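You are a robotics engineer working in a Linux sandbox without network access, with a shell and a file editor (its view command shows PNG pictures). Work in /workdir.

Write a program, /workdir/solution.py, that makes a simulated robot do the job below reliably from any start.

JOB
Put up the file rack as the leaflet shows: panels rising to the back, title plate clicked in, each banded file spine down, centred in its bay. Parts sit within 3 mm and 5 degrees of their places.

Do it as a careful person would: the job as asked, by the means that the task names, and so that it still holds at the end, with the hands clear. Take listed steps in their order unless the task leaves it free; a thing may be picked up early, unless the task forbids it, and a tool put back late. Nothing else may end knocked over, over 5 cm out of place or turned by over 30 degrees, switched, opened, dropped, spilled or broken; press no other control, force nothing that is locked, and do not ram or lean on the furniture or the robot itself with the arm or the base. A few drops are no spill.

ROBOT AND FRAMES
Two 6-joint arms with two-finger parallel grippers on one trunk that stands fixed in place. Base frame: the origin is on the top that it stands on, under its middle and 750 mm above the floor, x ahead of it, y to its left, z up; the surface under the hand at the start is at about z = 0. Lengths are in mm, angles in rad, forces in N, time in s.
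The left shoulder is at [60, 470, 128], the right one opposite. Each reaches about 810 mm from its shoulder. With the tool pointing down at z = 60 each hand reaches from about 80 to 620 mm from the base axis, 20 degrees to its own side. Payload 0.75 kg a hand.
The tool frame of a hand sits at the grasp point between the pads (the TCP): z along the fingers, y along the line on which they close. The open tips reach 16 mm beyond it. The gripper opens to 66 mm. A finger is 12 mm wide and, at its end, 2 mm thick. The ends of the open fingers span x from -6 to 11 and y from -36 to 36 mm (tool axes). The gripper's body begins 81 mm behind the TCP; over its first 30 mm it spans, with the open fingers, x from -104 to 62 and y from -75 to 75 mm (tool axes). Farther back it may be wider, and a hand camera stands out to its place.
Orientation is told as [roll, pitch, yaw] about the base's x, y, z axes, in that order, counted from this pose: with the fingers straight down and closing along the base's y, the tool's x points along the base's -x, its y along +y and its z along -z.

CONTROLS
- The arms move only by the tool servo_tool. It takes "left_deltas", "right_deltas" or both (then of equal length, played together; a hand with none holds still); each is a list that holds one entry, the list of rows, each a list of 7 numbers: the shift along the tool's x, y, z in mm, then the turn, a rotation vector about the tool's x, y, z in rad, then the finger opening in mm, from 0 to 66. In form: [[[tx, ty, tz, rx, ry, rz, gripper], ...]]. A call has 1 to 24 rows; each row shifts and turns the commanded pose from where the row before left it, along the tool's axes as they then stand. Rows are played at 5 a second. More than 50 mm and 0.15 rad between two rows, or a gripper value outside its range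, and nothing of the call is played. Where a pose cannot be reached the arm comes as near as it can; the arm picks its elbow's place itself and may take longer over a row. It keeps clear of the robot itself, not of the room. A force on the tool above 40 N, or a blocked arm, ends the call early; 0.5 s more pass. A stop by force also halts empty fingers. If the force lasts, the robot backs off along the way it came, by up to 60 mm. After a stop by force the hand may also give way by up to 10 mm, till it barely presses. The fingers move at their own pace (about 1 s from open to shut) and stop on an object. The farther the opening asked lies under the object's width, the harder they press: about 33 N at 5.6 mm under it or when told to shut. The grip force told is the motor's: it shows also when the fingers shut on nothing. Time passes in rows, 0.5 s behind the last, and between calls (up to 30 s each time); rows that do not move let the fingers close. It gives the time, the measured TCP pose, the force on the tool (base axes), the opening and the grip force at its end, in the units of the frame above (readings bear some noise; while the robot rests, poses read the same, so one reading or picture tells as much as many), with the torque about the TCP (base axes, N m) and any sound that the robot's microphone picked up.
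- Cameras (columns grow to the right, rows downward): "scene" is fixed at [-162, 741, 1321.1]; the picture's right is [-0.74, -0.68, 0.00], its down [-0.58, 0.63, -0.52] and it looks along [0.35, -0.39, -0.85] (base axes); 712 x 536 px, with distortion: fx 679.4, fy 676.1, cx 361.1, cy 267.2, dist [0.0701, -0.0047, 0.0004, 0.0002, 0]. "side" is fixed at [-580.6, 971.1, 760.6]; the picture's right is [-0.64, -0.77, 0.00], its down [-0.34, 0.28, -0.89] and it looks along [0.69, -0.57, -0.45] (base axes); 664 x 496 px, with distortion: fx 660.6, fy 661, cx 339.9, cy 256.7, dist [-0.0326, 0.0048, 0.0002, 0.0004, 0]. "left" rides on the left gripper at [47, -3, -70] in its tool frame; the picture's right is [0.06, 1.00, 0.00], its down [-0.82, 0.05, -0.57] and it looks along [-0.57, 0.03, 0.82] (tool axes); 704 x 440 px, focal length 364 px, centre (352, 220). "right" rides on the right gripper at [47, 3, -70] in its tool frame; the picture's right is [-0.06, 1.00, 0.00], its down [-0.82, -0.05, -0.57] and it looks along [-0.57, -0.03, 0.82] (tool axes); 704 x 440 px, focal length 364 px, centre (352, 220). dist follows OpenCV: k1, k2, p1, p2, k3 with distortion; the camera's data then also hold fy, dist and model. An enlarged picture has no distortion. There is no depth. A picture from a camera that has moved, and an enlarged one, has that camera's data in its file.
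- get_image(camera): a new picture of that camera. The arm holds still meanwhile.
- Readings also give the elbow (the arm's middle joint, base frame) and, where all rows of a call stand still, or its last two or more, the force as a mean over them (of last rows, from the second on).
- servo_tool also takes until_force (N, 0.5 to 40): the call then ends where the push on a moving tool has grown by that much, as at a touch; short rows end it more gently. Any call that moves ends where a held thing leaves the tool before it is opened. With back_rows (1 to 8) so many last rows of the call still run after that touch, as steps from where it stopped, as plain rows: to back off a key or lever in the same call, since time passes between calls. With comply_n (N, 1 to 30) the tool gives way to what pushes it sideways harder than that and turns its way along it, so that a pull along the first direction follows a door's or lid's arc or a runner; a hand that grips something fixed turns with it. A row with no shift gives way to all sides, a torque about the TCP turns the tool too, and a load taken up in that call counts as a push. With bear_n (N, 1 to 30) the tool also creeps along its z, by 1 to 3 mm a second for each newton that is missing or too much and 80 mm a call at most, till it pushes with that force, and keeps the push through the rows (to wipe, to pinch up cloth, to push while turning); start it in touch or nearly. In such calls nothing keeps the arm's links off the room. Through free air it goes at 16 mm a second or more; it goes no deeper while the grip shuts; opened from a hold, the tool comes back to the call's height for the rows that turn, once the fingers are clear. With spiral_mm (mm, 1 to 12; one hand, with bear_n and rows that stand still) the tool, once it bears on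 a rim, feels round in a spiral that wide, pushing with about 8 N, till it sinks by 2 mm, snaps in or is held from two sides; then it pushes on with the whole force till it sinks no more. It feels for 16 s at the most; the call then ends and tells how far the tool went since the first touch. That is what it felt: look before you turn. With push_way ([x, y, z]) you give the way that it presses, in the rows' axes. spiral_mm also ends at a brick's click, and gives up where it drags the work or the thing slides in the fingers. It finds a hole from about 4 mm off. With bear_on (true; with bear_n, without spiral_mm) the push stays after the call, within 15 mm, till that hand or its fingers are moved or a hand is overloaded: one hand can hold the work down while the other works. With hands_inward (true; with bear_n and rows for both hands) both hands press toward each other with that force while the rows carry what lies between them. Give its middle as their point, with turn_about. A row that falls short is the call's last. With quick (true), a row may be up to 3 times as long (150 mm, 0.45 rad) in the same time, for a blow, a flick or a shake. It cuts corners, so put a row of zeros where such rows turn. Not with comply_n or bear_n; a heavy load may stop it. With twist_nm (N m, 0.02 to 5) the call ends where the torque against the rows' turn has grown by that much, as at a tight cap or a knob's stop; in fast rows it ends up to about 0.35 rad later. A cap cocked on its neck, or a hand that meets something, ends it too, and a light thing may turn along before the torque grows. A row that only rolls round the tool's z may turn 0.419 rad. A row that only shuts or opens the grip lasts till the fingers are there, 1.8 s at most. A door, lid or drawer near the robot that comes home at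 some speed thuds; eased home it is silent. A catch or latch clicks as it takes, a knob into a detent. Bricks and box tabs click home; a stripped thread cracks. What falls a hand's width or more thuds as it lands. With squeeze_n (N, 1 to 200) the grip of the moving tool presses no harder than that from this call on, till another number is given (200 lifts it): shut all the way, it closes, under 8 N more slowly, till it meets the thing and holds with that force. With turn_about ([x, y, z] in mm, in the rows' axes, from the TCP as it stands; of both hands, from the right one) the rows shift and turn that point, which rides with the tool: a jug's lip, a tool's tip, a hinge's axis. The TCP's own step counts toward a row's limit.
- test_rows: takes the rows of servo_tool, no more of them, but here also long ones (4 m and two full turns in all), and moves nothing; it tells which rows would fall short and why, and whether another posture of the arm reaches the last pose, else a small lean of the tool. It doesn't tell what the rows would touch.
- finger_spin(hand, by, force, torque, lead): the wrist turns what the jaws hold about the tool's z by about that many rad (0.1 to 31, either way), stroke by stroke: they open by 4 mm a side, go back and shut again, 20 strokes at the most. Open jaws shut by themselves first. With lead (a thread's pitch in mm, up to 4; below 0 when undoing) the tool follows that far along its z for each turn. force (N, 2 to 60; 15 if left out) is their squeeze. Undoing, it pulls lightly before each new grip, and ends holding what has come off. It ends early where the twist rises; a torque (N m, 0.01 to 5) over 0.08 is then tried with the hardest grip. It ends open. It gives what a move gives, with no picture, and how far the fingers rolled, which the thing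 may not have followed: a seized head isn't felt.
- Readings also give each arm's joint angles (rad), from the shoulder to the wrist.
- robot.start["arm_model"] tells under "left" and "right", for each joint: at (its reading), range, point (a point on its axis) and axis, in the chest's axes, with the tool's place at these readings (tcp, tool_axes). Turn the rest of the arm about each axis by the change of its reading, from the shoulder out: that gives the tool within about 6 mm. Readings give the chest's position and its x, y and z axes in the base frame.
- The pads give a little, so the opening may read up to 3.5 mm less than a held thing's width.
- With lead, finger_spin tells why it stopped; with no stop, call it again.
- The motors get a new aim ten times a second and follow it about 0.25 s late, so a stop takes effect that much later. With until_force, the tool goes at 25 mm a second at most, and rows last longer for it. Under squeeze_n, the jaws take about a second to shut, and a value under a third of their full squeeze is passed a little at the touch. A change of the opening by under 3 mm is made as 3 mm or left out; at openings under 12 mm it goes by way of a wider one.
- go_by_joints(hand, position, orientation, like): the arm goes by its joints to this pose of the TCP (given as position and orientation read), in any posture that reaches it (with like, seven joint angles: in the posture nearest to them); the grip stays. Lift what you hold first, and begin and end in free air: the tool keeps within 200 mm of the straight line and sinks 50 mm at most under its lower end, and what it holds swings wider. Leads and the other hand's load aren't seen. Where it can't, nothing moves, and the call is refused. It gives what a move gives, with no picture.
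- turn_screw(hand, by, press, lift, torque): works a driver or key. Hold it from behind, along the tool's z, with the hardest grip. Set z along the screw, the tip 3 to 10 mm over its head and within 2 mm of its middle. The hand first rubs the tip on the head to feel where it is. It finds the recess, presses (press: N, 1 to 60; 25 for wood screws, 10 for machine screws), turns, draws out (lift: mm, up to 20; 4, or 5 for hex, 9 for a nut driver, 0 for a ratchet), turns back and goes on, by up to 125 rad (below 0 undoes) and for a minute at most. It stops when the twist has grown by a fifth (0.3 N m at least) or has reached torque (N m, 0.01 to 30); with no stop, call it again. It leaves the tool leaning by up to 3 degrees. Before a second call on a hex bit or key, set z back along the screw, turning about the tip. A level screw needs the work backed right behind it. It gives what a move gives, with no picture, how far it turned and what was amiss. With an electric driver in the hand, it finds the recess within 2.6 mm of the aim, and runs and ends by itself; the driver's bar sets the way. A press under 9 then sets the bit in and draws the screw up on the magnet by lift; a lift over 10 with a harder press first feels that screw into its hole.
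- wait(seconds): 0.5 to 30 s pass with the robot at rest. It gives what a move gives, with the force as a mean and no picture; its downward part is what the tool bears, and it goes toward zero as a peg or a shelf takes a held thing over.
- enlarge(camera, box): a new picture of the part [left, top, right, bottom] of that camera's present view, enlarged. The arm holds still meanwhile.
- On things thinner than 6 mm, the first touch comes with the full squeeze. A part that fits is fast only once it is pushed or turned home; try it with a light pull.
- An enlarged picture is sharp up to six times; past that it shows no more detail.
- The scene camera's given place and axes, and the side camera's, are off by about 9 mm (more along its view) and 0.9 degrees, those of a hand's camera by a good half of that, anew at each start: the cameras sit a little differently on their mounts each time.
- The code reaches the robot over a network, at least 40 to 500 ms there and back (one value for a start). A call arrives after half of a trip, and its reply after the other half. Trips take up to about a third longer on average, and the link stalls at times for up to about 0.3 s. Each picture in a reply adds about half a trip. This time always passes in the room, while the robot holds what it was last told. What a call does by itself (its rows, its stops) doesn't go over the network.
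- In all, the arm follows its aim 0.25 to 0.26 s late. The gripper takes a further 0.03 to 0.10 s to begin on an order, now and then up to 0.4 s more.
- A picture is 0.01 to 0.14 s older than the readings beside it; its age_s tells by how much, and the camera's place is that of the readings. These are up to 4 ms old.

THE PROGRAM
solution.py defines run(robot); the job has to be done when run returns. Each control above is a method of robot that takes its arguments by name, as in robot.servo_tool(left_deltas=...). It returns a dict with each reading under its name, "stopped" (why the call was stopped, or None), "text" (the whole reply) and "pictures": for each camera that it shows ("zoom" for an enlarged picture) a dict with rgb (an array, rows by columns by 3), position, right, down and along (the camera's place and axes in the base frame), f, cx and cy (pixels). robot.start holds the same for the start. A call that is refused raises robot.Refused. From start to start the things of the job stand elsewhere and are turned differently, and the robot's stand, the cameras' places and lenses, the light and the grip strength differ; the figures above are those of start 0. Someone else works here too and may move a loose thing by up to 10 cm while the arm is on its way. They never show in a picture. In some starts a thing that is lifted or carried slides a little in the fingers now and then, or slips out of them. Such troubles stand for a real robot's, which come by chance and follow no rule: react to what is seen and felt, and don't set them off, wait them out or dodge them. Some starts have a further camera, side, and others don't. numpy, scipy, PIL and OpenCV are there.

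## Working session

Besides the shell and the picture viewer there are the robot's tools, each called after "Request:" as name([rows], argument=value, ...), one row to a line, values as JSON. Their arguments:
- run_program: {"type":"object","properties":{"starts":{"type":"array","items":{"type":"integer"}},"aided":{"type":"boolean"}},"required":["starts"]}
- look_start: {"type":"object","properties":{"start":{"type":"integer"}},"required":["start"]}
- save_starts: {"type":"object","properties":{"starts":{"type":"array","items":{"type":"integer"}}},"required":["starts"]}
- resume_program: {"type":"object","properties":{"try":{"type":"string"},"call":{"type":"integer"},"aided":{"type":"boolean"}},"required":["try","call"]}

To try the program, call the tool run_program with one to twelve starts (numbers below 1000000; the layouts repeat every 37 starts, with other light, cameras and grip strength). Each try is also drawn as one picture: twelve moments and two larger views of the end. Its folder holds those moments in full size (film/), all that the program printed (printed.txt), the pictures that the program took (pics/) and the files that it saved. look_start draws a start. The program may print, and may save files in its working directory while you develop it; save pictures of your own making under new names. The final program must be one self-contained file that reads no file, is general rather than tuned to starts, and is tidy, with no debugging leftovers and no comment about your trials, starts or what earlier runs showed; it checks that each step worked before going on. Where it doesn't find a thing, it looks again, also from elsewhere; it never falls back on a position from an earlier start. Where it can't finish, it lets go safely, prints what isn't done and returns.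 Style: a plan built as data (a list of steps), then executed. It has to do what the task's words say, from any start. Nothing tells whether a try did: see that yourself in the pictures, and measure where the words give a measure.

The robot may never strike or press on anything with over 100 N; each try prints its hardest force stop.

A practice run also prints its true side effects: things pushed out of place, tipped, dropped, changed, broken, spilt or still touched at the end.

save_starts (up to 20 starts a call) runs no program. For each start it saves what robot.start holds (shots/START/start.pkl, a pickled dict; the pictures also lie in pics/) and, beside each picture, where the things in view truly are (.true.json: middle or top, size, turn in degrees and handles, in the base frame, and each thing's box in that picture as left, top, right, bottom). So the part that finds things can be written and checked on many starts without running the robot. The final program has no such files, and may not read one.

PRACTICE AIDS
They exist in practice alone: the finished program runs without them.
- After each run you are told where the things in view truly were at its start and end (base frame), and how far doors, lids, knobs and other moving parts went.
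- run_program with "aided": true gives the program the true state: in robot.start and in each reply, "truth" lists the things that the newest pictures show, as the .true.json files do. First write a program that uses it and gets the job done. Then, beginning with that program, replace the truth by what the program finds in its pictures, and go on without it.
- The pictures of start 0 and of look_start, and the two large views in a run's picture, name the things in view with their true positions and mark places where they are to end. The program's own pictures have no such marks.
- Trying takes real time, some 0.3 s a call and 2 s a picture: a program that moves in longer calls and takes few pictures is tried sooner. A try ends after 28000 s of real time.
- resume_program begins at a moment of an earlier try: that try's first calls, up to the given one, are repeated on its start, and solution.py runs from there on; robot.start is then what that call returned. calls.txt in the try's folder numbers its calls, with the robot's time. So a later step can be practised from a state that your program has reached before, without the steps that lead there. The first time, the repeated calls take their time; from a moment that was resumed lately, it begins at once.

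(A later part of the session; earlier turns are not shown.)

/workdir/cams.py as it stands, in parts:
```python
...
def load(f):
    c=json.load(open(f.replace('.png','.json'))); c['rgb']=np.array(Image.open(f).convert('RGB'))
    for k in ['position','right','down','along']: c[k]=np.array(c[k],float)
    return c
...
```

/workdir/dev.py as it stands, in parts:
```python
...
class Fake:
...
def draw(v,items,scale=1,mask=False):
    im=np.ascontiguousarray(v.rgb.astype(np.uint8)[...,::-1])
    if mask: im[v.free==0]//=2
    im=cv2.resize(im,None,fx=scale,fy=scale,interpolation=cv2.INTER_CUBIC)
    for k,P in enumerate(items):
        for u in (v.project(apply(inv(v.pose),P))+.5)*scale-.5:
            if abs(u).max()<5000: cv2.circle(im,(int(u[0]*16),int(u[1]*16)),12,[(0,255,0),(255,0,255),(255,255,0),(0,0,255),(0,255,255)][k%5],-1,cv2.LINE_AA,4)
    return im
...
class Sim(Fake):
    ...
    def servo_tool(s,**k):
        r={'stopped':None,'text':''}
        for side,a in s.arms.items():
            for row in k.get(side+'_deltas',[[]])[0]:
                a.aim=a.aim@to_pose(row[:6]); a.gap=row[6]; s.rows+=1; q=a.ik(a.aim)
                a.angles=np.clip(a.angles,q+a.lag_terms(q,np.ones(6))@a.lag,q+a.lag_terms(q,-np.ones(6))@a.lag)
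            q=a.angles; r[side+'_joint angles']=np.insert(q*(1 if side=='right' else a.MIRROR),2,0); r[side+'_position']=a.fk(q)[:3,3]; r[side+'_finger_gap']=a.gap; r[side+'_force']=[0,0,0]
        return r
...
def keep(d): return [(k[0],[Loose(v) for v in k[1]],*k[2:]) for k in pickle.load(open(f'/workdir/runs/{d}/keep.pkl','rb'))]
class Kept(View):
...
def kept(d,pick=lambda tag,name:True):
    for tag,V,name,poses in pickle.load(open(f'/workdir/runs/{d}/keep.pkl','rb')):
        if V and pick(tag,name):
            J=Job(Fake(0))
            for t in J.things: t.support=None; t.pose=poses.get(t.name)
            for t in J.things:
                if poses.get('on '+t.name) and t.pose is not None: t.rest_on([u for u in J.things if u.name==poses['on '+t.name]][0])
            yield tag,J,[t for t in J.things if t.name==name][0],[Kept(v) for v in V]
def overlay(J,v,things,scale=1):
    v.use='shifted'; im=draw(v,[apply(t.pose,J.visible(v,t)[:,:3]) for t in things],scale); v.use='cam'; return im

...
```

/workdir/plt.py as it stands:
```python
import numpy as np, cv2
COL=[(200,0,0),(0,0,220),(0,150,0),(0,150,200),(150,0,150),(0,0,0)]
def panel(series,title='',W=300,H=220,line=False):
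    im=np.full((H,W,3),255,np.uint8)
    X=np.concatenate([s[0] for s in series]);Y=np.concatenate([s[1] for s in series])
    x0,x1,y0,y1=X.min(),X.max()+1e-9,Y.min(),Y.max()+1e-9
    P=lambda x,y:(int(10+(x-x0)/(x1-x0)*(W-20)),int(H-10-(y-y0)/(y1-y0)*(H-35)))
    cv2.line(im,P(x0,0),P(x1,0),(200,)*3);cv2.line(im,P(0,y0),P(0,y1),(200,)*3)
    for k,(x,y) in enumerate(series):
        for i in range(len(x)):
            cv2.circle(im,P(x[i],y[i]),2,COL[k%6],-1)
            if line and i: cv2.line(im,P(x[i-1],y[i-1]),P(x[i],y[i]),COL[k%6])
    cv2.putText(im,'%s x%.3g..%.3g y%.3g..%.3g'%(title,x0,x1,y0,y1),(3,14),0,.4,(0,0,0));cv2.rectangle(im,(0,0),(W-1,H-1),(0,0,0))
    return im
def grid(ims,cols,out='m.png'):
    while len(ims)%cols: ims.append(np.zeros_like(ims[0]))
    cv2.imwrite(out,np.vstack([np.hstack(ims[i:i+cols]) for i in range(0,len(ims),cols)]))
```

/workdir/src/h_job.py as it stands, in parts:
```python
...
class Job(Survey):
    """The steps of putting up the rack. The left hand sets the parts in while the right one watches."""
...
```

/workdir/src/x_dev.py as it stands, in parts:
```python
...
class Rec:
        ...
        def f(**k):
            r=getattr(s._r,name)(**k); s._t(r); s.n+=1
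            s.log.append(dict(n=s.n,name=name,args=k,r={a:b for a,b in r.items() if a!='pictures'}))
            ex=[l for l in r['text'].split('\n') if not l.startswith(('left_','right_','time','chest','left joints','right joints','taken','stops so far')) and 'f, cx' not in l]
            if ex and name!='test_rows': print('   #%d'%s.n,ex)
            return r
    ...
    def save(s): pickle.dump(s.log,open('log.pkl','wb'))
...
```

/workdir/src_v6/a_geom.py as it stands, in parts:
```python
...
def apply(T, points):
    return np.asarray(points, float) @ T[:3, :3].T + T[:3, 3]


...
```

View /workdir/m.png

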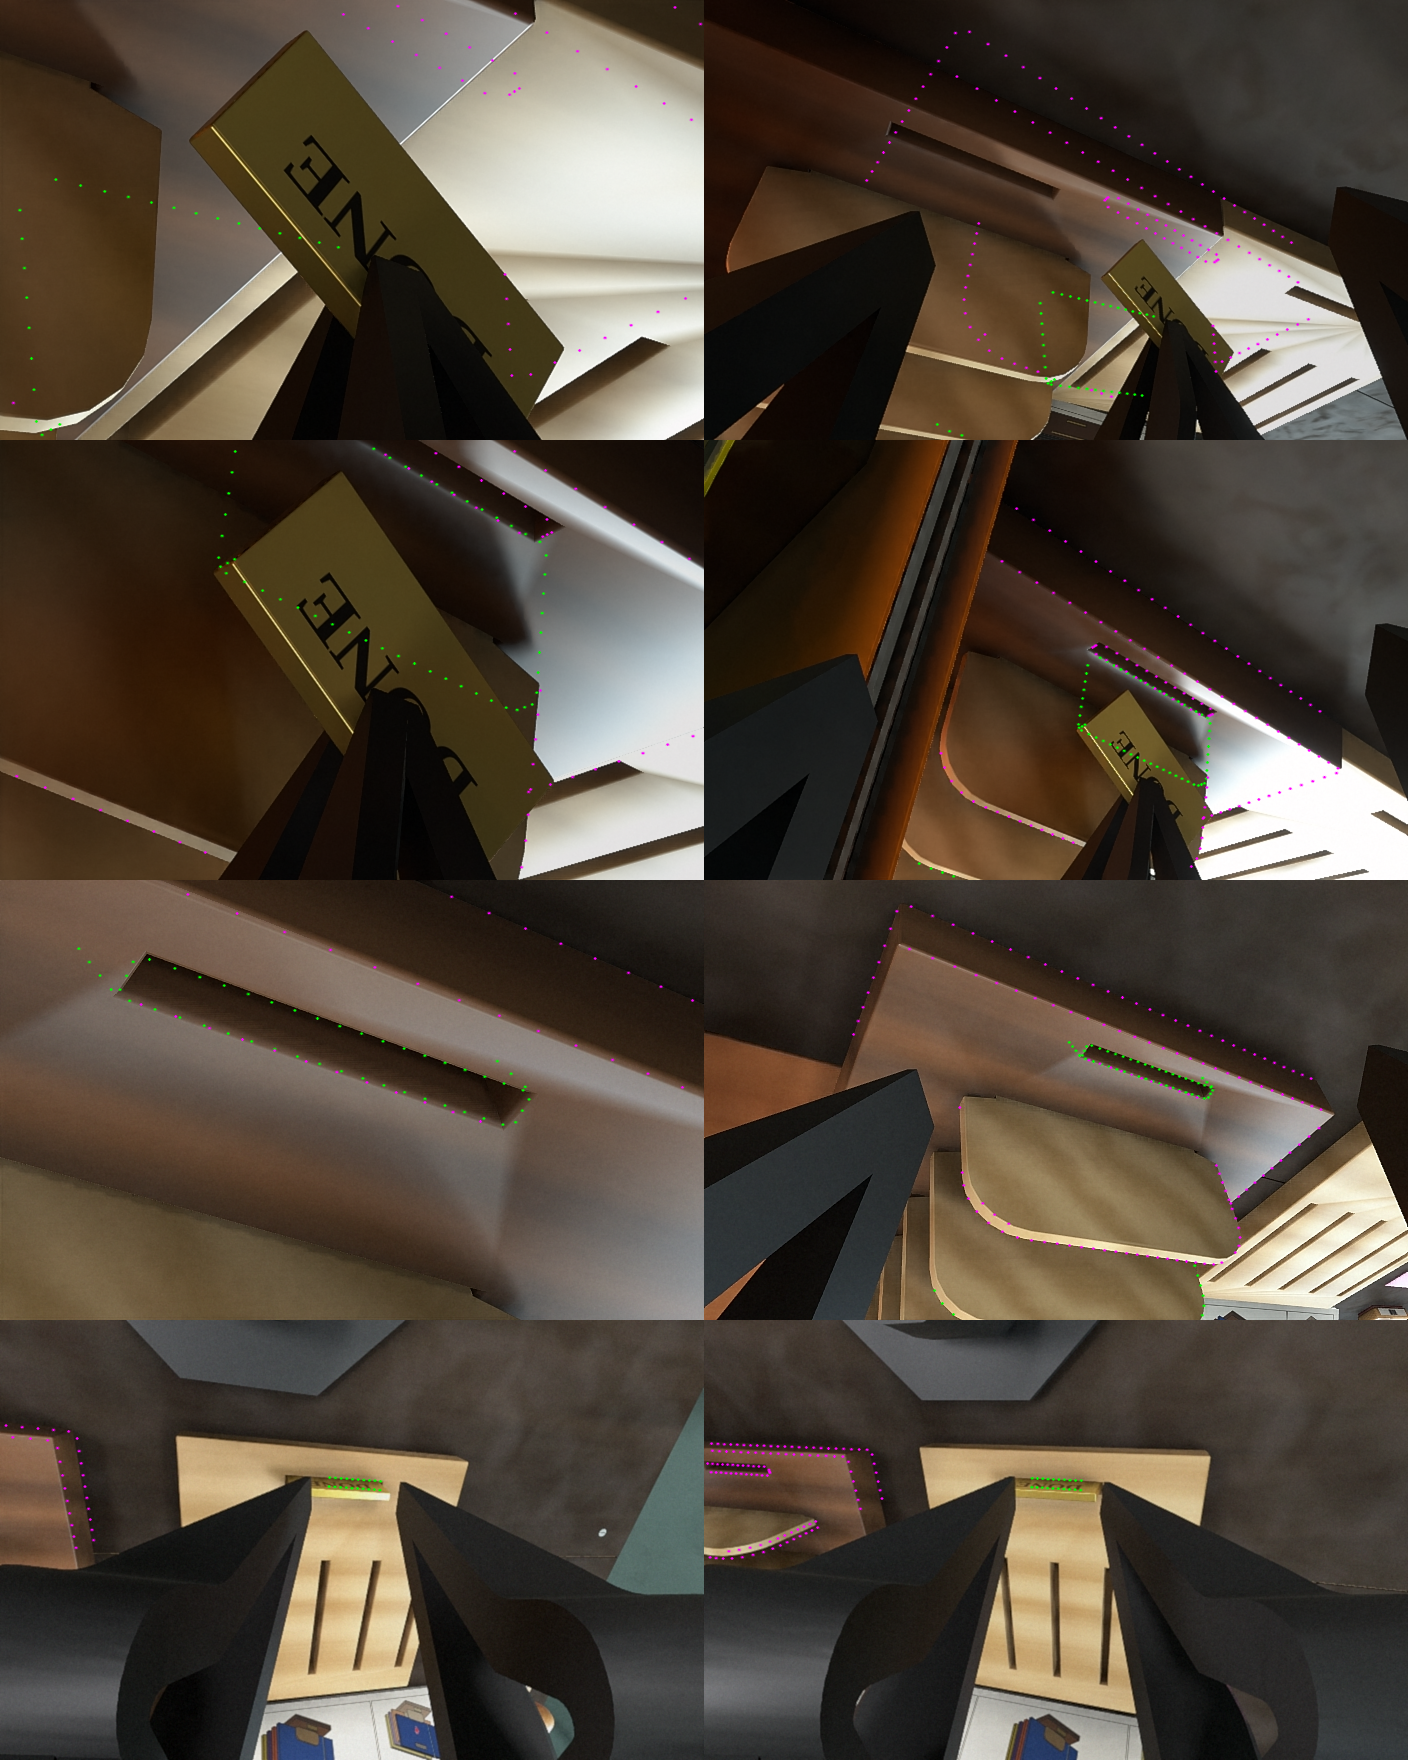

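```bash
cd /workdir && for s in 55 100; do ls runs/026_start$s/pics | grep png | awk -F_ '$1>195 && $1<225' | tr '\n' ' '; echo; sed -n '199,222p' runs/026_start$s/calls.txt | tr '\n' ';'; echo; done; ls runs/026_start55/film; python - <<'EOF'
from PIL import Image
import glob,json
import numpy as np
ims=[]
for s,a,b in ((55,199,213),(100,204,219)):
    fs=[f for f in sorted(glob.glob(f'/workdir/runs/026_start{s}/pics/*.png')) if a<=int(f.split('/')[-1][:3])<=b+20 and 'zoom' not in f][:2]
    print(fs)
    ims+=[np.array(Image.open(f).convert('RGB').resize((1000,625))) for f in fs]
Image.fromarray(np.vstack([np.hstack(ims[:2]),np.hstack(ims[2:])])).save('/workdir/m.png')
EOF
```

```text
196_zoom.png 206_zoom.png 207_zoom.png 210_left.png 218_right.png 222_zoom.png 223_zoom.png 
199 395.4 s enlarge;200 397.2 s servo_tool;201 401.0 s servo_tool;202 401.2 s get_image;203 403.6 s servo_tool;204 404.9 s servo_tool;205 407.3 s servo_tool;206 408.7 s servo_tool;207 410.2 s servo_tool;208 412.8 s servo_tool;209 415.3 s servo_tool;210 415.6 s get_image;211 419.9 s servo_tool;212 422.2 s servo_tool;213 422.4 s enlarge;214 422.8 s enlarge;215 424.6 s servo_tool;216 425.7 s servo_tool;217 430.2 s servo_tool;218 430.4 s get_image;219 433.8 s servo_tool;220 434.0 s get_image;221 439.2 s servo_tool;222 439.5 s get_image;
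200_zoom.png 201_zoom.png 214_zoom.png 215_zoom.png 218_left.png 
199 384.4 s servo_tool;200 385.5 s servo_tool;201 386.8 s servo_tool;202 389.2 s servo_tool;203 389.4 s enlarge;204 389.6 s enlarge;205 391.3 s servo_tool;206 395.0 s servo_tool;207 395.2 s get_image;208 397.3 s servo_tool;209 398.5 s servo_tool;210 400.6 s servo_tool;211 402.0 s servo_tool;212 404.3 s servo_tool;213 406.8 s servo_tool;214 407.0 s get_image;215 410.9 s servo_tool;216 413.1 s servo_tool;217 413.3 s enlarge;218 413.5 s enlarge;219 416.1 s servo_tool;220 416.2 s enlarge;221 416.5 s enlarge;222 418.8 s servo_tool;
00_0s.png
01_30s.png
02_64s.png
03_85s.png
04_114s.png
05_141s.png
06_180s.png
07_226s.png
08_289s.png
09_342s.png
10_422s.png
11_509s.png
['/workdir/runs/026_start55/pics/210_left.png', '/workdir/runs/026_start55/pics/218_right.png']
['/workdir/runs/026_start100/pics/218_left.png', '/workdir/runs/026_start100/pics/226_right.png']
```

View /workdir/m.png

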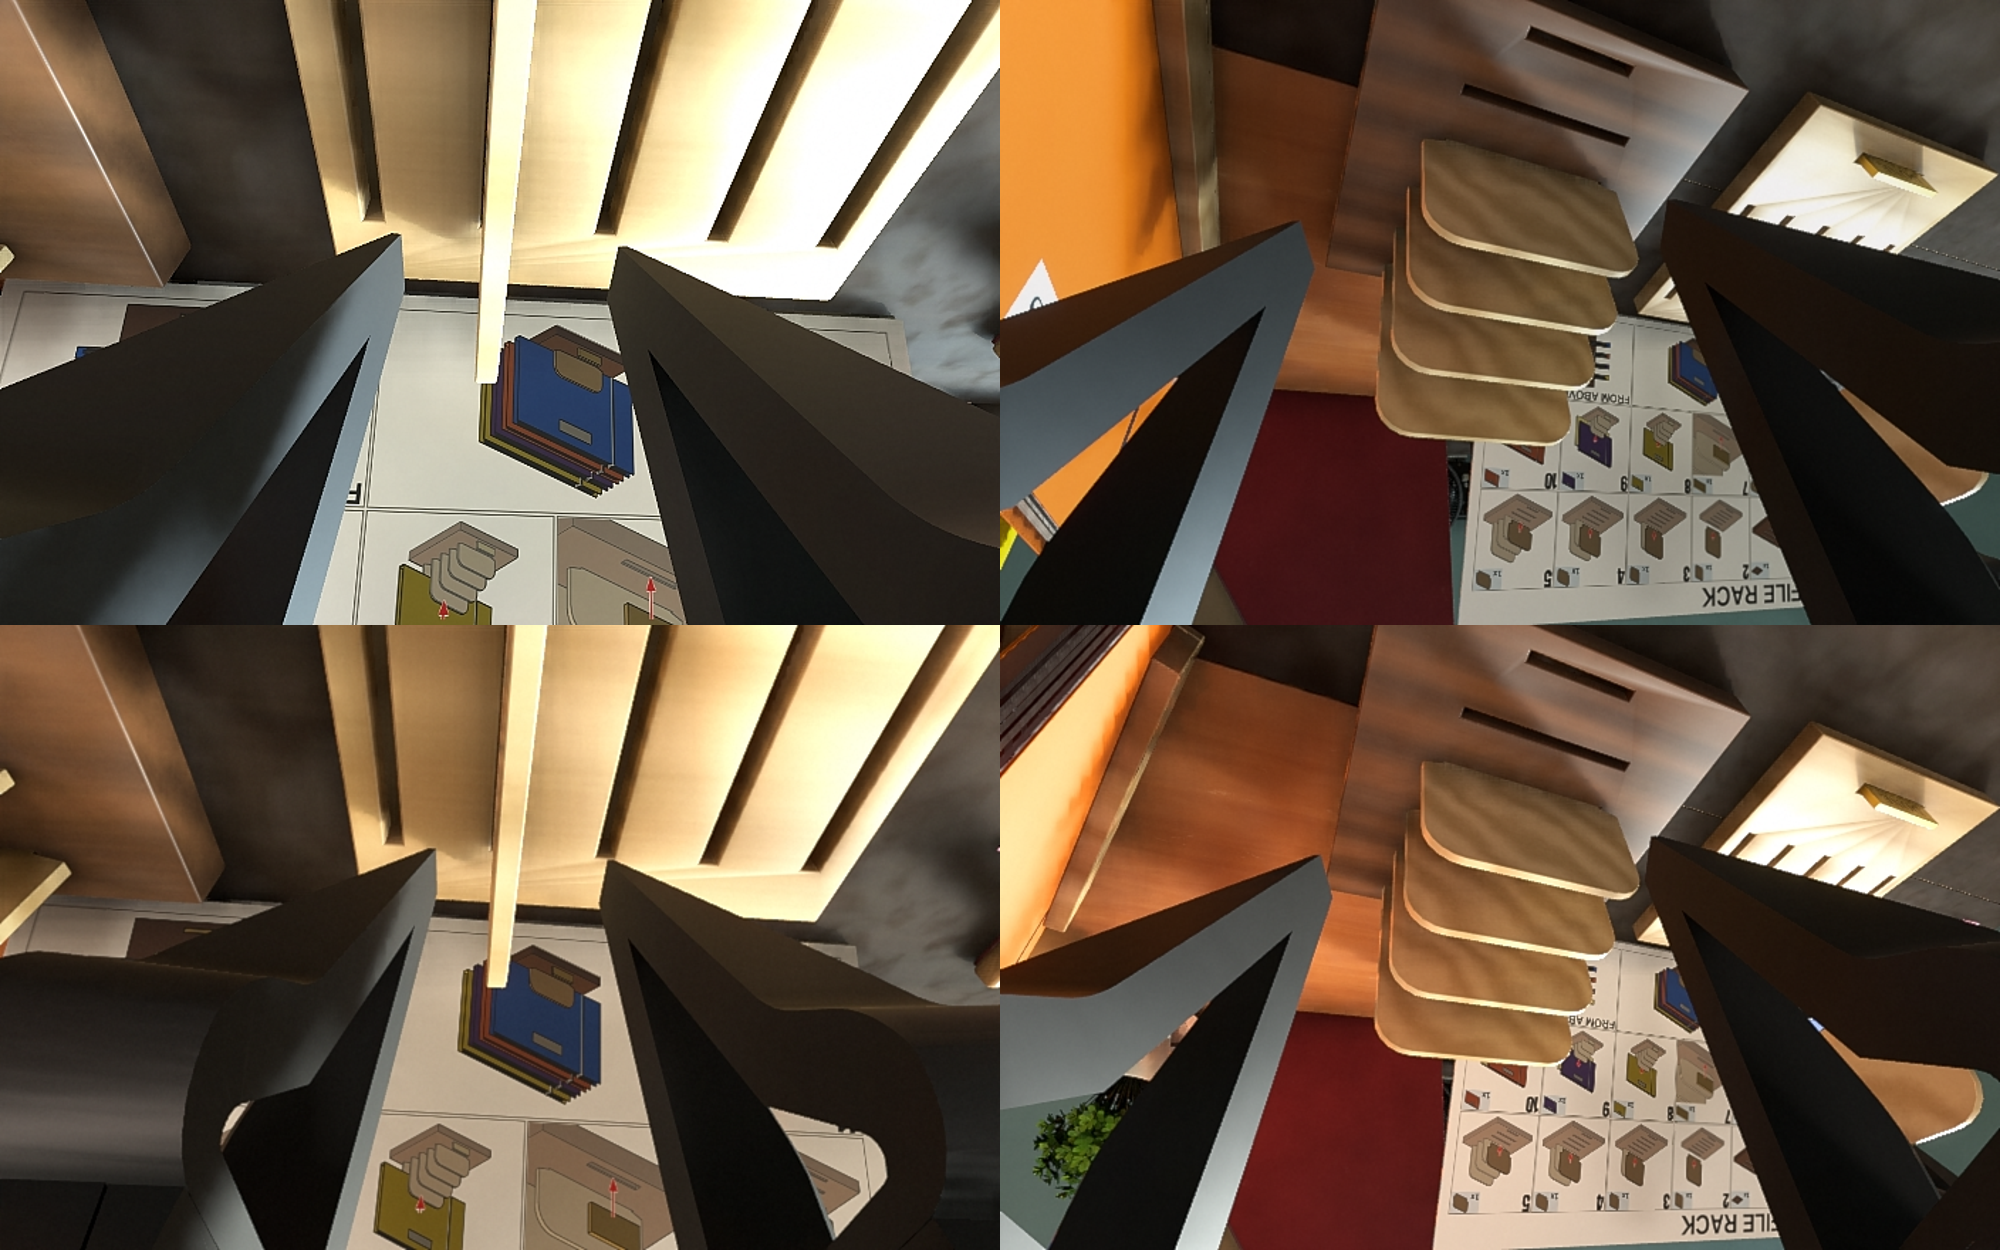

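```bash
cd /workdir && python - <<'EOF'
from PIL import Image
import glob,json
import numpy as np
ims=[]
for s,a in ((55,219),(100,227)):
    fs=[f for f in sorted(glob.glob(f'/workdir/runs/026_start{s}/pics/*.png')) if a<=int(f.split('/')[-1][:3]) and 'zoom' not in f][:3]
    print(fs)
    ims+=[np.array(Image.open(f).convert('RGB')) for f in fs]
Image.fromarray(np.hstack([np.vstack(ims[:3]),np.vstack(ims[3:])])).save('/workdir/m.png')
EOF
```

```text
['/workdir/runs/026_start55/pics/239_left.png', '/workdir/runs/026_start55/pics/247_right.png', '/workdir/runs/026_start55/pics/256_right.png']
['/workdir/runs/026_start100/pics/244_left.png', '/workdir/runs/026_start100/pics/252_right.png', '/workdir/runs/026_start100/pics/296_right.png']
```

View /workdir/m.png

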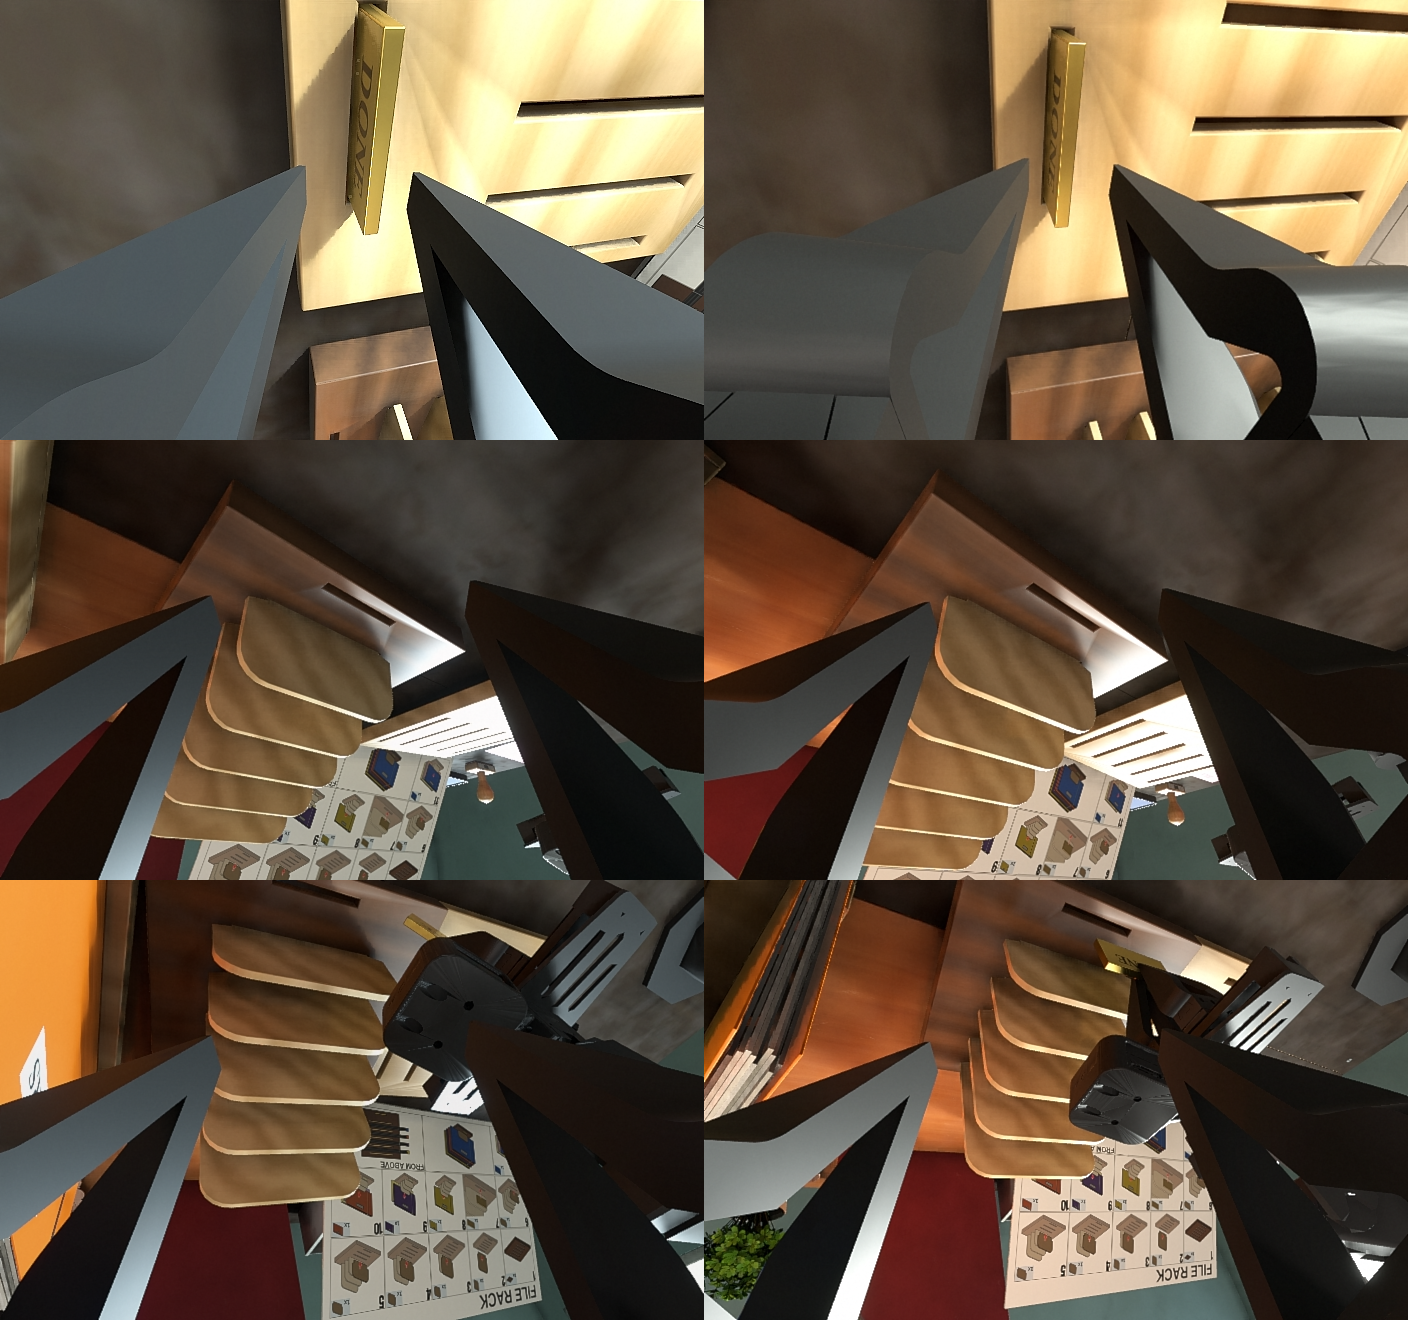

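```bash
cd /workdir && cat > t1.py <<'EOF'
from dev import *
ims=[]
for run,f in (('026_start55','247_right'),('026_start100','252_right')):
    K=pickle.load(open(f'runs/{run}/keep.pkl','rb'))
    i=[k for k,e in enumerate(K) if e[0]=='watch' and e[2]=='title plate'][0]
    poses=K[i-1][3]; v=Kept(K[i][1][0]); d=json.load(open(f'runs/{run}/pics/{f}.json'))
    v.rgb=np.array(Image.open(f'runs/{run}/pics/{f}.png').convert('RGB')); v.f=d['f']; v.centre=np.array([d['cx'],d['cy']])-.5
    print(K[i-1][0],poses['title plate'][:3,3],poses['holder'][:3,3])
    J=Job(Fake(0))
    im=draw(v,[apply(poses[t.name],t.edges[:,:3]) for t in (J.holder,J.base,J.title)],2.5)
    ims.append(im[350:1000,750:1700])
grid(ims,2)
EOF
python t1.py; grep -h -A1 "hover.*title" runs/02[2-6]*/dev.txt | grep hover | cut -c1-80 | wc -l; grep -n "def put_plate" -A22 src_v4/h_job.py
```

```text
post [227.13 335.18  31.05] [313.98 334.54   0.  ]
post [225.83 328.9   31.32] [315.33 327.75   0.  ]
17
```

View /workdir/m.png

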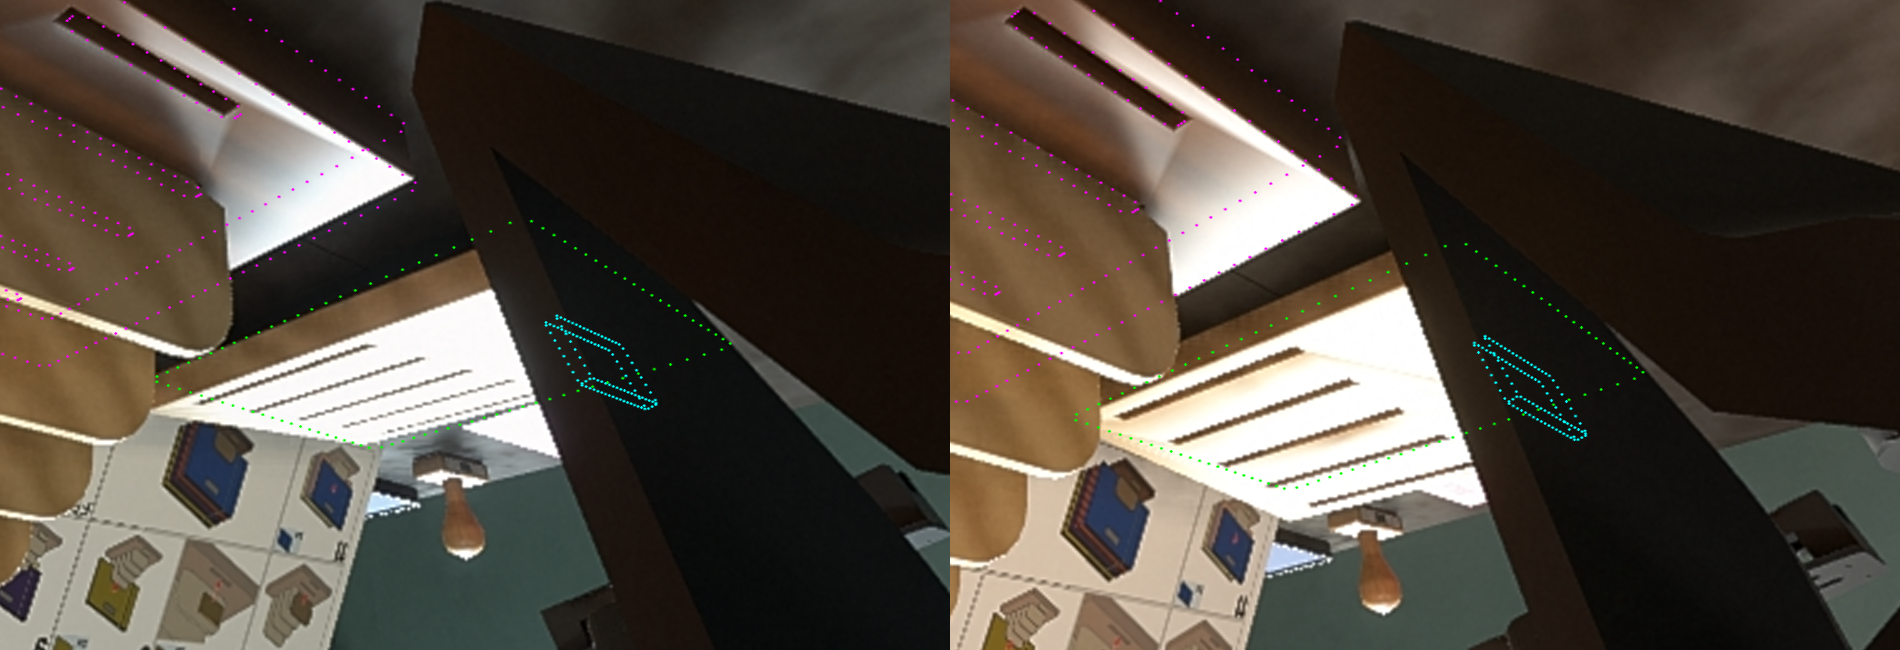

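```bash
cd /workdir && cat > solution.py <<'EOF'
import numpy as np
def show(tag,r,robot):
    t=robot.get_image(camera='scene').get('truth',[])
    print(tag,np.round(r['left_position'],1),np.round(np.degrees(r['left_orientation']),1),np.round(r['left_force'],1),np.round(r['left_ft_torque'],2),r['left_finger_gap'],[(x['name'][:6],x['centre'],x.get('tilt'),x.get('yaw')) for x in t if x['name'].startswith(('title','panel hol'))])
def run(robot):
    r=robot.wait(seconds=0.5); show('start',r,robot)
    for k in range(8):
        r=robot.servo_tool(left_deltas=[[[0,0,-2.5,0,0,0,0]]*2+[[0,0,0,0,0,0,0]]]); show(k,r,robot)
EOF
```

```text
(no output)
```

Request:
resume_program(try="026_start55", call=207, aided=true)

```text
start 55: the program ran to its end; ended at 425 s after 18 calls; force stops 0; side effects: rack tag is still touched; picture: runs/027_start55/film.png
truly, at the start (base frame, mm): slotted rack base middle [320.0, 10.0, 14.0], turned -90.0 degrees; lowest rack panel middle [345.0, 286.0, 50.0], turned -90.0 degrees; low rack panel middle [345.0, 418.0, 60.0], turned -90.0 degrees; medium rack panel middle [345.0, 242.0, 70.0], turned -90.0 degrees; tall rack panel middle [345.0, 374.0, 80.0], turned -90.0 degrees; tallest rack panel middle [345.0, 336.0, 90.0], turned -90.0 degrees; blue banded file middle [338.0, -299.0, 126.0], turned -90.0 degrees; orange banded file middle [338.0, -191.0, 126.0], turned -90.0 degrees; purple banded file middle [338.0, -353.0, 126.0], turned -90.0 degrees; yellow banded file middle [338.0, -245.0, 126.0], turned -90.0 degrees; title plate middle [220.0, 330.0, 25.0], turned -90.0 degrees; panel holder middle [315.0, 330.0, 10.0], turned -90.0 degrees; file rack leaflet middle [554.0, 280.0, 133.0],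 turned -90.0 degrees; folder stand middle [338.0, -272.0, 25.0], turned -90.0 degrees; document envelope middle [694.0, -34.0, 186.0], turned -88.0 degrees; document envelope middle [718.0, -33.0, 181.0], turned -88.0 degrees
truly, at the end (base frame, mm): slotted rack base middle [318.0, 38.0, 14.0], turned -91.0 degrees; lowest rack panel middle [258.0, 39.0, 53.0], turned 179.0 degrees; low rack panel middle [300.0, 38.0, 63.0], turned 179.0 degrees; medium rack panel middle [338.0, 38.0, 73.0], turned 179.0 degrees; tall rack panel middle [378.0, 37.0, 83.0], turned 179.0 degrees; tallest rack panel middle [421.0, 36.0, 93.0], turned 179.0 degrees; blue banded file middle [338.0, -299.0, 126.0], turned -90.0 degrees; orange banded file middle [338.0, -191.0, 126.0], turned -90.0 degrees; purple banded file middle [338.0, -353.0, 126.0], turned -90.0 degrees; yellow banded file middle [338.0, -245.0, 126.0], turned -90.0 degrees; title plate middle [214.0, 336.0, 61.0], turned -91.0 degrees; panel holder middle [310.0, 335.0, 26.0], turned -91.0 degrees; stationery drawer middle [64.0, 250.0, -113.0], slid to 0.0 (shut 0.0, open 270.0); index card middle [360.0, 570.0, 1.0], turned -87.0 degrees; file rack leaflet middle [554.0, 280.0, 133.0], turned -90.0 degrees; rubber stamp middle [460.0, 580.0, 39.0], turned -85.0 degrees
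truly, parts that move: black-spined folder cover turns from 0 (shut) to 182 (open) degrees: -0 at the start, -0 to -0 on the way, -0 at the end; stationery drawer slides from 0 (shut) to 270 (open) mm: 0 at the start, 0 to 0 on the way, 0 at the end
start [218.1 330.3  46.1] [ 13.9  -5.9 -89.9] [-0.5 -0.2  0.7] [-0.05  0.19 -0.05] 5.4 [('title ', [224.0, 330.0, 26.0], 9, -91.0), ('panel ', [321.0, 329.0, 10.0], 0, -91.0)]
0 [215.7 333.3  47.8] [ 13.6  -5.2 -90.1] [ 2.8  0.  -6.9] [ 0.06  0.16 -0.08] 5.3 [('title ', [221.0, 333.0, 28.0], 9, -91.0), ('panel ', [318.0, 331.0, 11.0], 0, -91.0)]
1 [214.  334.4  51.4] [ 13.3  -5.  -90.1] [  1.5  -0.3 -11.2] [ 0.05  0.12 -0.12] 5.3 [('title ', [220.0, 334.0, 31.0], 9, -91.0), ('panel ', [316.0, 332.0, 12.0], 1, -91.0)]
2 [212.5 335.1  56.3] [ 13.3  -5.  -90.1] [  1.3   0.2 -10.5] [ 0.08  0.14 -0.1 ] 5.3 [('title ', [218.0, 335.0, 36.0], 9, -91.0), ('panel ', [315.0, 333.0, 15.0], 2, -91.0)]
3 [211.3 335.1  60.8] [ 13.3  -5.1 -90. ] [  1.    0.5 -11.4] [ 0.06  0.14 -0.09] 5.2 [('title ', [217.0, 335.0, 41.0], 10, -91.0), ('panel ', [314.0, 333.0, 17.0], 3, -91.0)]
4 [210.4 335.5  66.2] [ 13.3  -5.1 -90. ] [  0.9  -0.9 -10.1] [ 0.07  0.13 -0.05] 5.2 [('title ', [216.0, 335.0, 46.0], 10, -91.0), ('panel ', [313.0, 334.0, 20.0], 4, -91.0)]
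5 [209.3 336.1  70.3] [ 13.3  -5.  -90.1] [ 0.7 -1.1 -9.9] [ 0.12  0.06 -0.07] 5.2 [('title ', [215.0, 336.0, 50.0], 10, -91.0), ('panel ', [312.0, 334.0, 22.0], 5, -91.0)]
6 [208.3 337.1  75.5] [ 13.4  -5.  -90.2] [  1.6  -0.2 -10. ] [ 0.09  0.1  -0.11] 5.1 [('title ', [214.0, 337.0, 56.0], 11, -91.0), ('panel ', [311.0, 335.0, 24.0], 6, -92.0)]
7 [208.  336.6  80.8] [ 13.5  -5.1 -90.3] [ 1.4 -0.2 -9.2] [ 0.01 -0.03 -0.09] 5.0 [('title ', [214.0, 336.0, 61.0], 12, -91.0), ('panel ', [310.0, 335.0, 26.0], 8, -92.0)]
```

```bash
cd /workdir && for s in 38 40 100; do echo START $s; grep -A200 "fetch the yellow file 0" runs/026_start$s/dev.txt | grep -v "down\|stand \[\|fetch\|hover" | cut -c1-130; done
```

```text
START 38
== put in the yellow file 0 266 480.4 47
  post base sh 0.89/0.89 err [-2.8 -2.1]
  watch yellow sh 0.92/0.86 err [ 2.6  2.4 -1.5] t0 fault [22.07 -3.4  34.98] [-0.43 -0.22  0.05]
  watch yellow sh 0.93/0.87 err [ 1.5  0.9 -0.5] t0 lean 00000 fault [-1.53  0.44 -0.05] [-0.12  0.    0.15]
  watch yellow sh 0.98/0.83 err [ 1.8  1.9 -0.5] t0 lean 00000 fault [-1.59  0.22 -0.04] [-0.26  0.    0.26]
  watch yellow sh 0.96/0.79 err [ 1.1  1.8 -0.5] t0 lean 00000 fault [-0.71 -0.12 -0.03] [-0.16  0.    0.06]
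  watch yellow sh 0.95/0.84 err [ 1.6  1.4 -0.5] t0 lean 00000 fault [-1.09  0.34 -0.05] [-0.27  0.    0.27]
== put in the purple file 0 338 635.7 58
  post base sh 0.95/0.95 err [-4.  -1.6]
  watch purple sh 0.84/0.89 err [ 1.4 -0.2 -1.1] t1 fault [18.16 -2.25 20.45] [-0.58  0.45  0.54]
  watch purple sh 0.88/0.87 err [ 2.4  0.8 -1.7] t0 fault [ 2.15 -0.36 21.77] [-0.2   0.01 -0.  ]
  watch purple sh 0.97/0.95 err [ 1.4  1.  -0.5] t0 lean 00000 fault [ 0.29  2.62 -0.01] [ 0.26  0.   -0.24]
  watch purple sh 0.99/0.93 err [ 1.1  0.8 -0.5] t1 lean 00000 fault [-0.97 -0.09 -0.02] [-0.57 -0.    0.36]
  watch purple sh 0.98/0.93 err [ 1.3  0.7 -0.5] t0 lean 00000 fault [-0.98  0.64 -0.01] [ 0.24  0.   -0.22]
  watch purple sh 0.98/0.93 err [ 1.7  0.8 -0.5] t1 lean 00000 fault [-0.85 -1.7   0.01] [-0.51  0.    0.37]
  watch purple sh 0.98/0.92 err [ 0.4  0.6 -0.5] t0 lean 00000 fault [-1.11 -2.38 -0.01] [-0.21 -0.    0.31]
Could not put in the purple file: the purple file does not stand in the middle of its bay.
== put in the purple file 1 406 808.9 65
  post base sh 0.80/0.80 err [-3.6 -2.1]
  watch purple sh 0.98/0.95 err [ 0.8  0.9 -0.7] t0 fault [-0.76 -2.81 -0.2 ] [0.01 0.05 0.28]
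  post base sh 0.81/0.81 err [-4.3 -1.4]
  watch purple sh 0.89/0.86 err [ 2.4  0.1 -1.4] t1 fault [ 1.47 -4.34 20.06] [ 0.24 -1.01  0.66]
  watch purple sh 0.98/0.92 err [ 0.8  0.4 -0.5] t0 lean 00000 fault [-0.29  2.21 -0.02] [-0.07  0.   -0.31]
  watch purple sh 0.97/0.91 err [ 1.2  0.7 -0.5] t0 lean 00000 fault [-0.97 -0.22 -0.01] [0.07 0.   0.21]
  watch purple sh 0.98/0.92 err [ 0.8  0.6 -0.5] t0 lean 00000 fault [-1.13  0.14 -0.02] [-0.06  0.    0.26]
== put in the orange file 0 468 883.9 77
  post base sh 0.92/0.92 err [-3.7 -1.2]
  watch orange sh 0.95/0.92 err [ 1.8 -0.  -1.2] t0 fault [16.97  0.37 39.33] [ 0.13 -0.09  0.4 ]
  watch orange sh 0.92/0.87 err [ 1.4 -0.4 -0.5] t0 lean 00000 fault [-0.39  0.56  0.03] [ 0.11  0.   -0.24]
  watch orange sh 0.97/0.90 err [ 1.7 -0.3 -0.5] t0 lean 00000 fault [-0.28  0.27  0.04] [ 0.21 -0.   -0.37]
== put in the blue file 0 521 1010.0 86
  post base sh 0.97/0.97 err [-3.6 -1.5]
  watch blue f sh 0.94/0.88 err [ 0.7 -0.6  0.5] t1 fault [21.11  0.47 40.  ] [-0.51  0.44  0.01]
  watch blue f sh 0.98/0.78 err [ 0.6 -0.5 -0.5] t0 lean 00000 fault [-1.76 -0.59 -0.04] [ 0.02  0.   -0.22]
  watch blue f sh 0.94/0.80 err [ 1.1  0.3 -0.5] t0 lean 00000 fault [-0.96 -0.14 -0.03] [-0.15  0.    0.14]
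  watch blue f sh 0.94/0.79 err [ 0.4  0.3 -0.5] t0 lean 00000 fault [-0.95 -0.39  0.02] [0.04 0.   0.15]
== clear the hands 0 565 1135.6 90
The rack is put up.
START 40
== put in the yellow file 0 230 386.8 43
  post base sh 0.84/0.84 err [2.6 1.7]
  watch yellow sh 0.93/0.67 err [-0.9 -1.9 -0.9] t0 fault [13.42  0.09 36.62] [0.98 1.3  0.04]
Could not put in the yellow file: the yellow file or the base is not where it should be.
== put in the yellow file 1 251 478.2 46
  post base sh 0.88/0.88 err [2.6 1.8]
  watch yellow sh 0.87/0.97 err [ 1.3  1.3 -0.2] t0 fault [16.53 -2.02 79.33] [-0.03 -0.02 -0.34]
  watch yellow sh 0.88/0.95 err [ 0.4  1.2 -0.5] t0 lean 00000 fault [-0.41  1.56 -0.03] [ 0.18 -0.    0.69]
  watch yellow sh 0.95/0.93 err [ 0.7  1.2 -0.5] t0 lean 00000 fault [-0.37 -0.7  -0.03] [-0.28 -0.    0.3 ]
  watch yellow sh 0.94/0.97 err [ 1.   1.1 -0.5] t0 lean 00000 fault [-0.48  0.   -0.03] [0.17 0.   0.13]
  watch yellow sh 0.90/0.94 err [ 0.8  1.1 -0.5] t0 lean 00000 fault [-0.52  0.14 -0.03] [-0.05  0.    0.1 ]
== put in the purple file 0 307 541.4 58
  post base sh 0.84/0.84 err [2.7 1.2]
  watch purple sh 0.92/0.99 err [0.6 0.7 0.4] t0 fault [11.44 -1.44 36.88] [ 0.08 -0.19  0.15]
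  watch purple sh 0.96/0.87 err [ 1.6 -0.3  0. ] t0 fault [-1.59 -0.6  19.54] [-0.13 -0.47  0.1 ]
  watch purple sh 0.91/0.84 err [ 0.9  0.2 -0.5] t0 lean 00000 fault [-1.14  1.06  0.01] [ 0.25  0.   -0.32]
  watch purple sh 0.93/0.82 err [ 0.6  0.6 -0.5] t0 lean 00000 fault [ 0.31 -0.59 -0.  ] [0.03 0.   0.17]
  watch purple sh 0.95/0.97 err [ 0.2  0.6 -0.5] t0 lean 00000 fault [ 0.29 -1.22  0.01] [ 0.26 -0.    0.18]
== put in the orange file 0 372 668.5 69
  post base sh 0.93/0.93 err [2.3 1.2]
  watch orange sh 0.93/0.99 err [0.1 0.5 0.2] t0 fault [15.53 -0.86 37.74] [-0.35 -0.09 -0.09]
  watch orange sh 0.90/0.96 err [ 1.1  0.7 -0.4] t0 lean 00000 fault [-1.33 -0.17  0.05] [ 0.44  0.   -0.07]
  watch orange sh 0.90/0.97 err [ 1.3 -0.2 -0.5] t1 lean 00000 fault [-0.13 -1.28  0.02] [-0.15  0.    0.12]
  watch orange sh 0.93/0.97 err [ 0.8 -0.6 -0.4] t0 lean 00000 fault [-0.63  0.19  0.07] [ 0.12  0.   -0.09]
  watch orange sh 0.93/0.96 err [ 0.6 -0.8 -0.5] t0 lean 00000 fault [-0.8  -0.58  0.04] [ 0.36 -0.   -0.09]
== put in the blue file 0 435 801.8 83
  post base sh 0.91/0.91 err [2.5 1.7]
  watch blue f sh 0.91/0.92 err [ 0.7 -1.3  0.6] t0 fault [14.97 -0.44 39.1 ] [-0.2   0.    0.26]
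  watch blue f sh 0.94/0.89 err [ 1.  -0.3 -0.5] t0 lean 00000 fault [-2.   -0.98  0.02] [0.31 0.   0.04]
  watch blue f sh 0.86/0.91 err [ 1.1 -0.3 -0.5] t0 lean 00000 fault [-0.01 -0.08  0.01] [ 0.09  0.   -0.07]
  watch blue f sh 0.97/0.90 err [ 0.2 -0.4 -0.5] t0 lean 00000 fault [-0.16 -0.23  0.01] [ 0.03  0.   -0.05]
== clear the hands 0 472 912.2 89
The rack is put up.
START 100
== put in the yellow file 0 306 530.8 59
  post base sh 0.87/0.87 err [ 0.5 -2.6]
  watch yellow sh 0.90/0.90 err [ 0.1 -0.4  0.7] t0 fault [16.21 -2.86 37.2 ] [-0.09 -0.23  0.26]
  watch yellow sh 0.73/0.85 err [ 1.  -1.5 -0.5] t1 lean 00000 fault [-0.59 -0.03  0.01] [-0.14  0.01  0.71]
  watch yellow sh 0.78/0.90 err [ 0.3 -0.8 -0.5] t0 lean 00000 fault [ 0.13  0.61 -0.  ] [-0.17 -0.    0.08]
== put in the purple file 0 361 656.9 67
  post base sh 0.78/0.78 err [ 0.2 -3.1]
  watch purple sh 0.85/0.84 err [-1.5 -1.3  1.4] t1 fault [11.15  0.04 43.93] [-0.21  0.44 -0.3 ]
  watch purple sh 0.87/0.90 err [ 0.2 -0.  -0.5] t0 lean 00000 fault [ 0.37 -1.28  0.03] [ 0.12 -0.    0.47]
  watch purple sh 0.81/0.94 err [-0.3 -0.  -0.5] t0 lean 00000 fault [ 0.4  -0.78  0.  ] [-0.03 -0.    0.46]
== put in the orange file 0 412 771.7 76
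  post base sh 0.83/0.83 err [-0.4 -3.1]
  watch orange sh 0.91/0.96 err [ 0.5  0.4 -0.1] t1 fault [14.47  0.93 39.36] [ 0.52 -0.32  0.01]
  watch orange sh 0.92/0.93 err [-0.6 -0.2 -0.5] t0 lean 00000 fault [-1.2   0.62 -0.  ] [-0.07 -0.   -0.01]
  watch orange sh 0.87/0.94 err [ 0.3  0.2 -0.5] t0 lean 00000 fault [-0.78 -0.3  -0.02] [-0.26  0.    0.3 ]
  watch orange sh 0.96/0.97 err [ 0.2 -0.  -0.5] t0 lean 00000 fault [-1.01 -0.16 -0.02] [-0.41  0.    0.37]
  watch orange sh 0.89/0.97 err [-0.5  0.1 -0.5] t0 lean 00000 fault [-0.93 -0.44 -0.02] [-0.05  0.   -0.08]
  watch orange sh 0.89/0.95 err [ 0.1 -0.2 -0.5] t0 lean 00000 fault [-1.19 -0.07 -0.05] [-0.19  0.   -0.02]
== put in the blue file 0 494 927.3 85
  post base sh 0.80/0.80 err [-0.5 -3.3]
  watch blue f sh 0.92/0.99 err [-0.   0.2  0.1] t1 fault [10.76 -0.38 31.64] [ 0.1  -0.81 -0.11]
  watch blue f sh 0.95/0.91 err [-1.5  0.6  3.2] t0 fault [-1.71  1.59 23.66] [-0.21  0.31 -0.46]
  watch blue f sh 0.89/0.96 err [-0.1  0.1 -0.5] t0 lean 00000 fault [-1.39 -1.77  0.04] [-0.24 -0.    0.21]
  watch blue f sh 0.92/0.96 err [ 0.4  0.3 -0.5] t0 lean 00000 fault [-1.09  0.63  0.01] [ 0.06 -0.    0.01]
  watch blue f sh 0.90/0.96 err [-0.4  0.1 -0.5] t0 lean 00000 fault [-1.27  0.49  0.02] [ 0.15 -0.    0.1 ]
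  watch blue f sh 0.97/0.97 err [ 0.6  0.7 -0.5] t0 lean 00000 fault [-0.64  0.47  0.02] [ 0.15 -0.    0.19]
  watch blue f sh 0.93/0.93 err [ 0.   0.4 -0.5] t0 lean 00000 fault [-0.9   1.05  0.01] [-0.08 -0.    0.13]
== clear the hands 0 555 1073.8 92
The rack is put up.
```

```bash
cd /workdir && cat > t1.py <<'EOF'
from dev import *
ims=[]
for run,tg,nm,ks in (('026_start38','watch','yellow',(3,)),('026_start40','watch','yellow',(0,))):
  L=[x for x in kept(run,lambda tag,name: tag==tg and nm in name)]
  for k in ks:
    tag,J,part,V=L[k]
    ims+=[overlay(J,v,[part,J.base]+J.panels,1.4) for v in V]
grid(ims,2)
EOF
python t1.py
```

```text
(no output)
```

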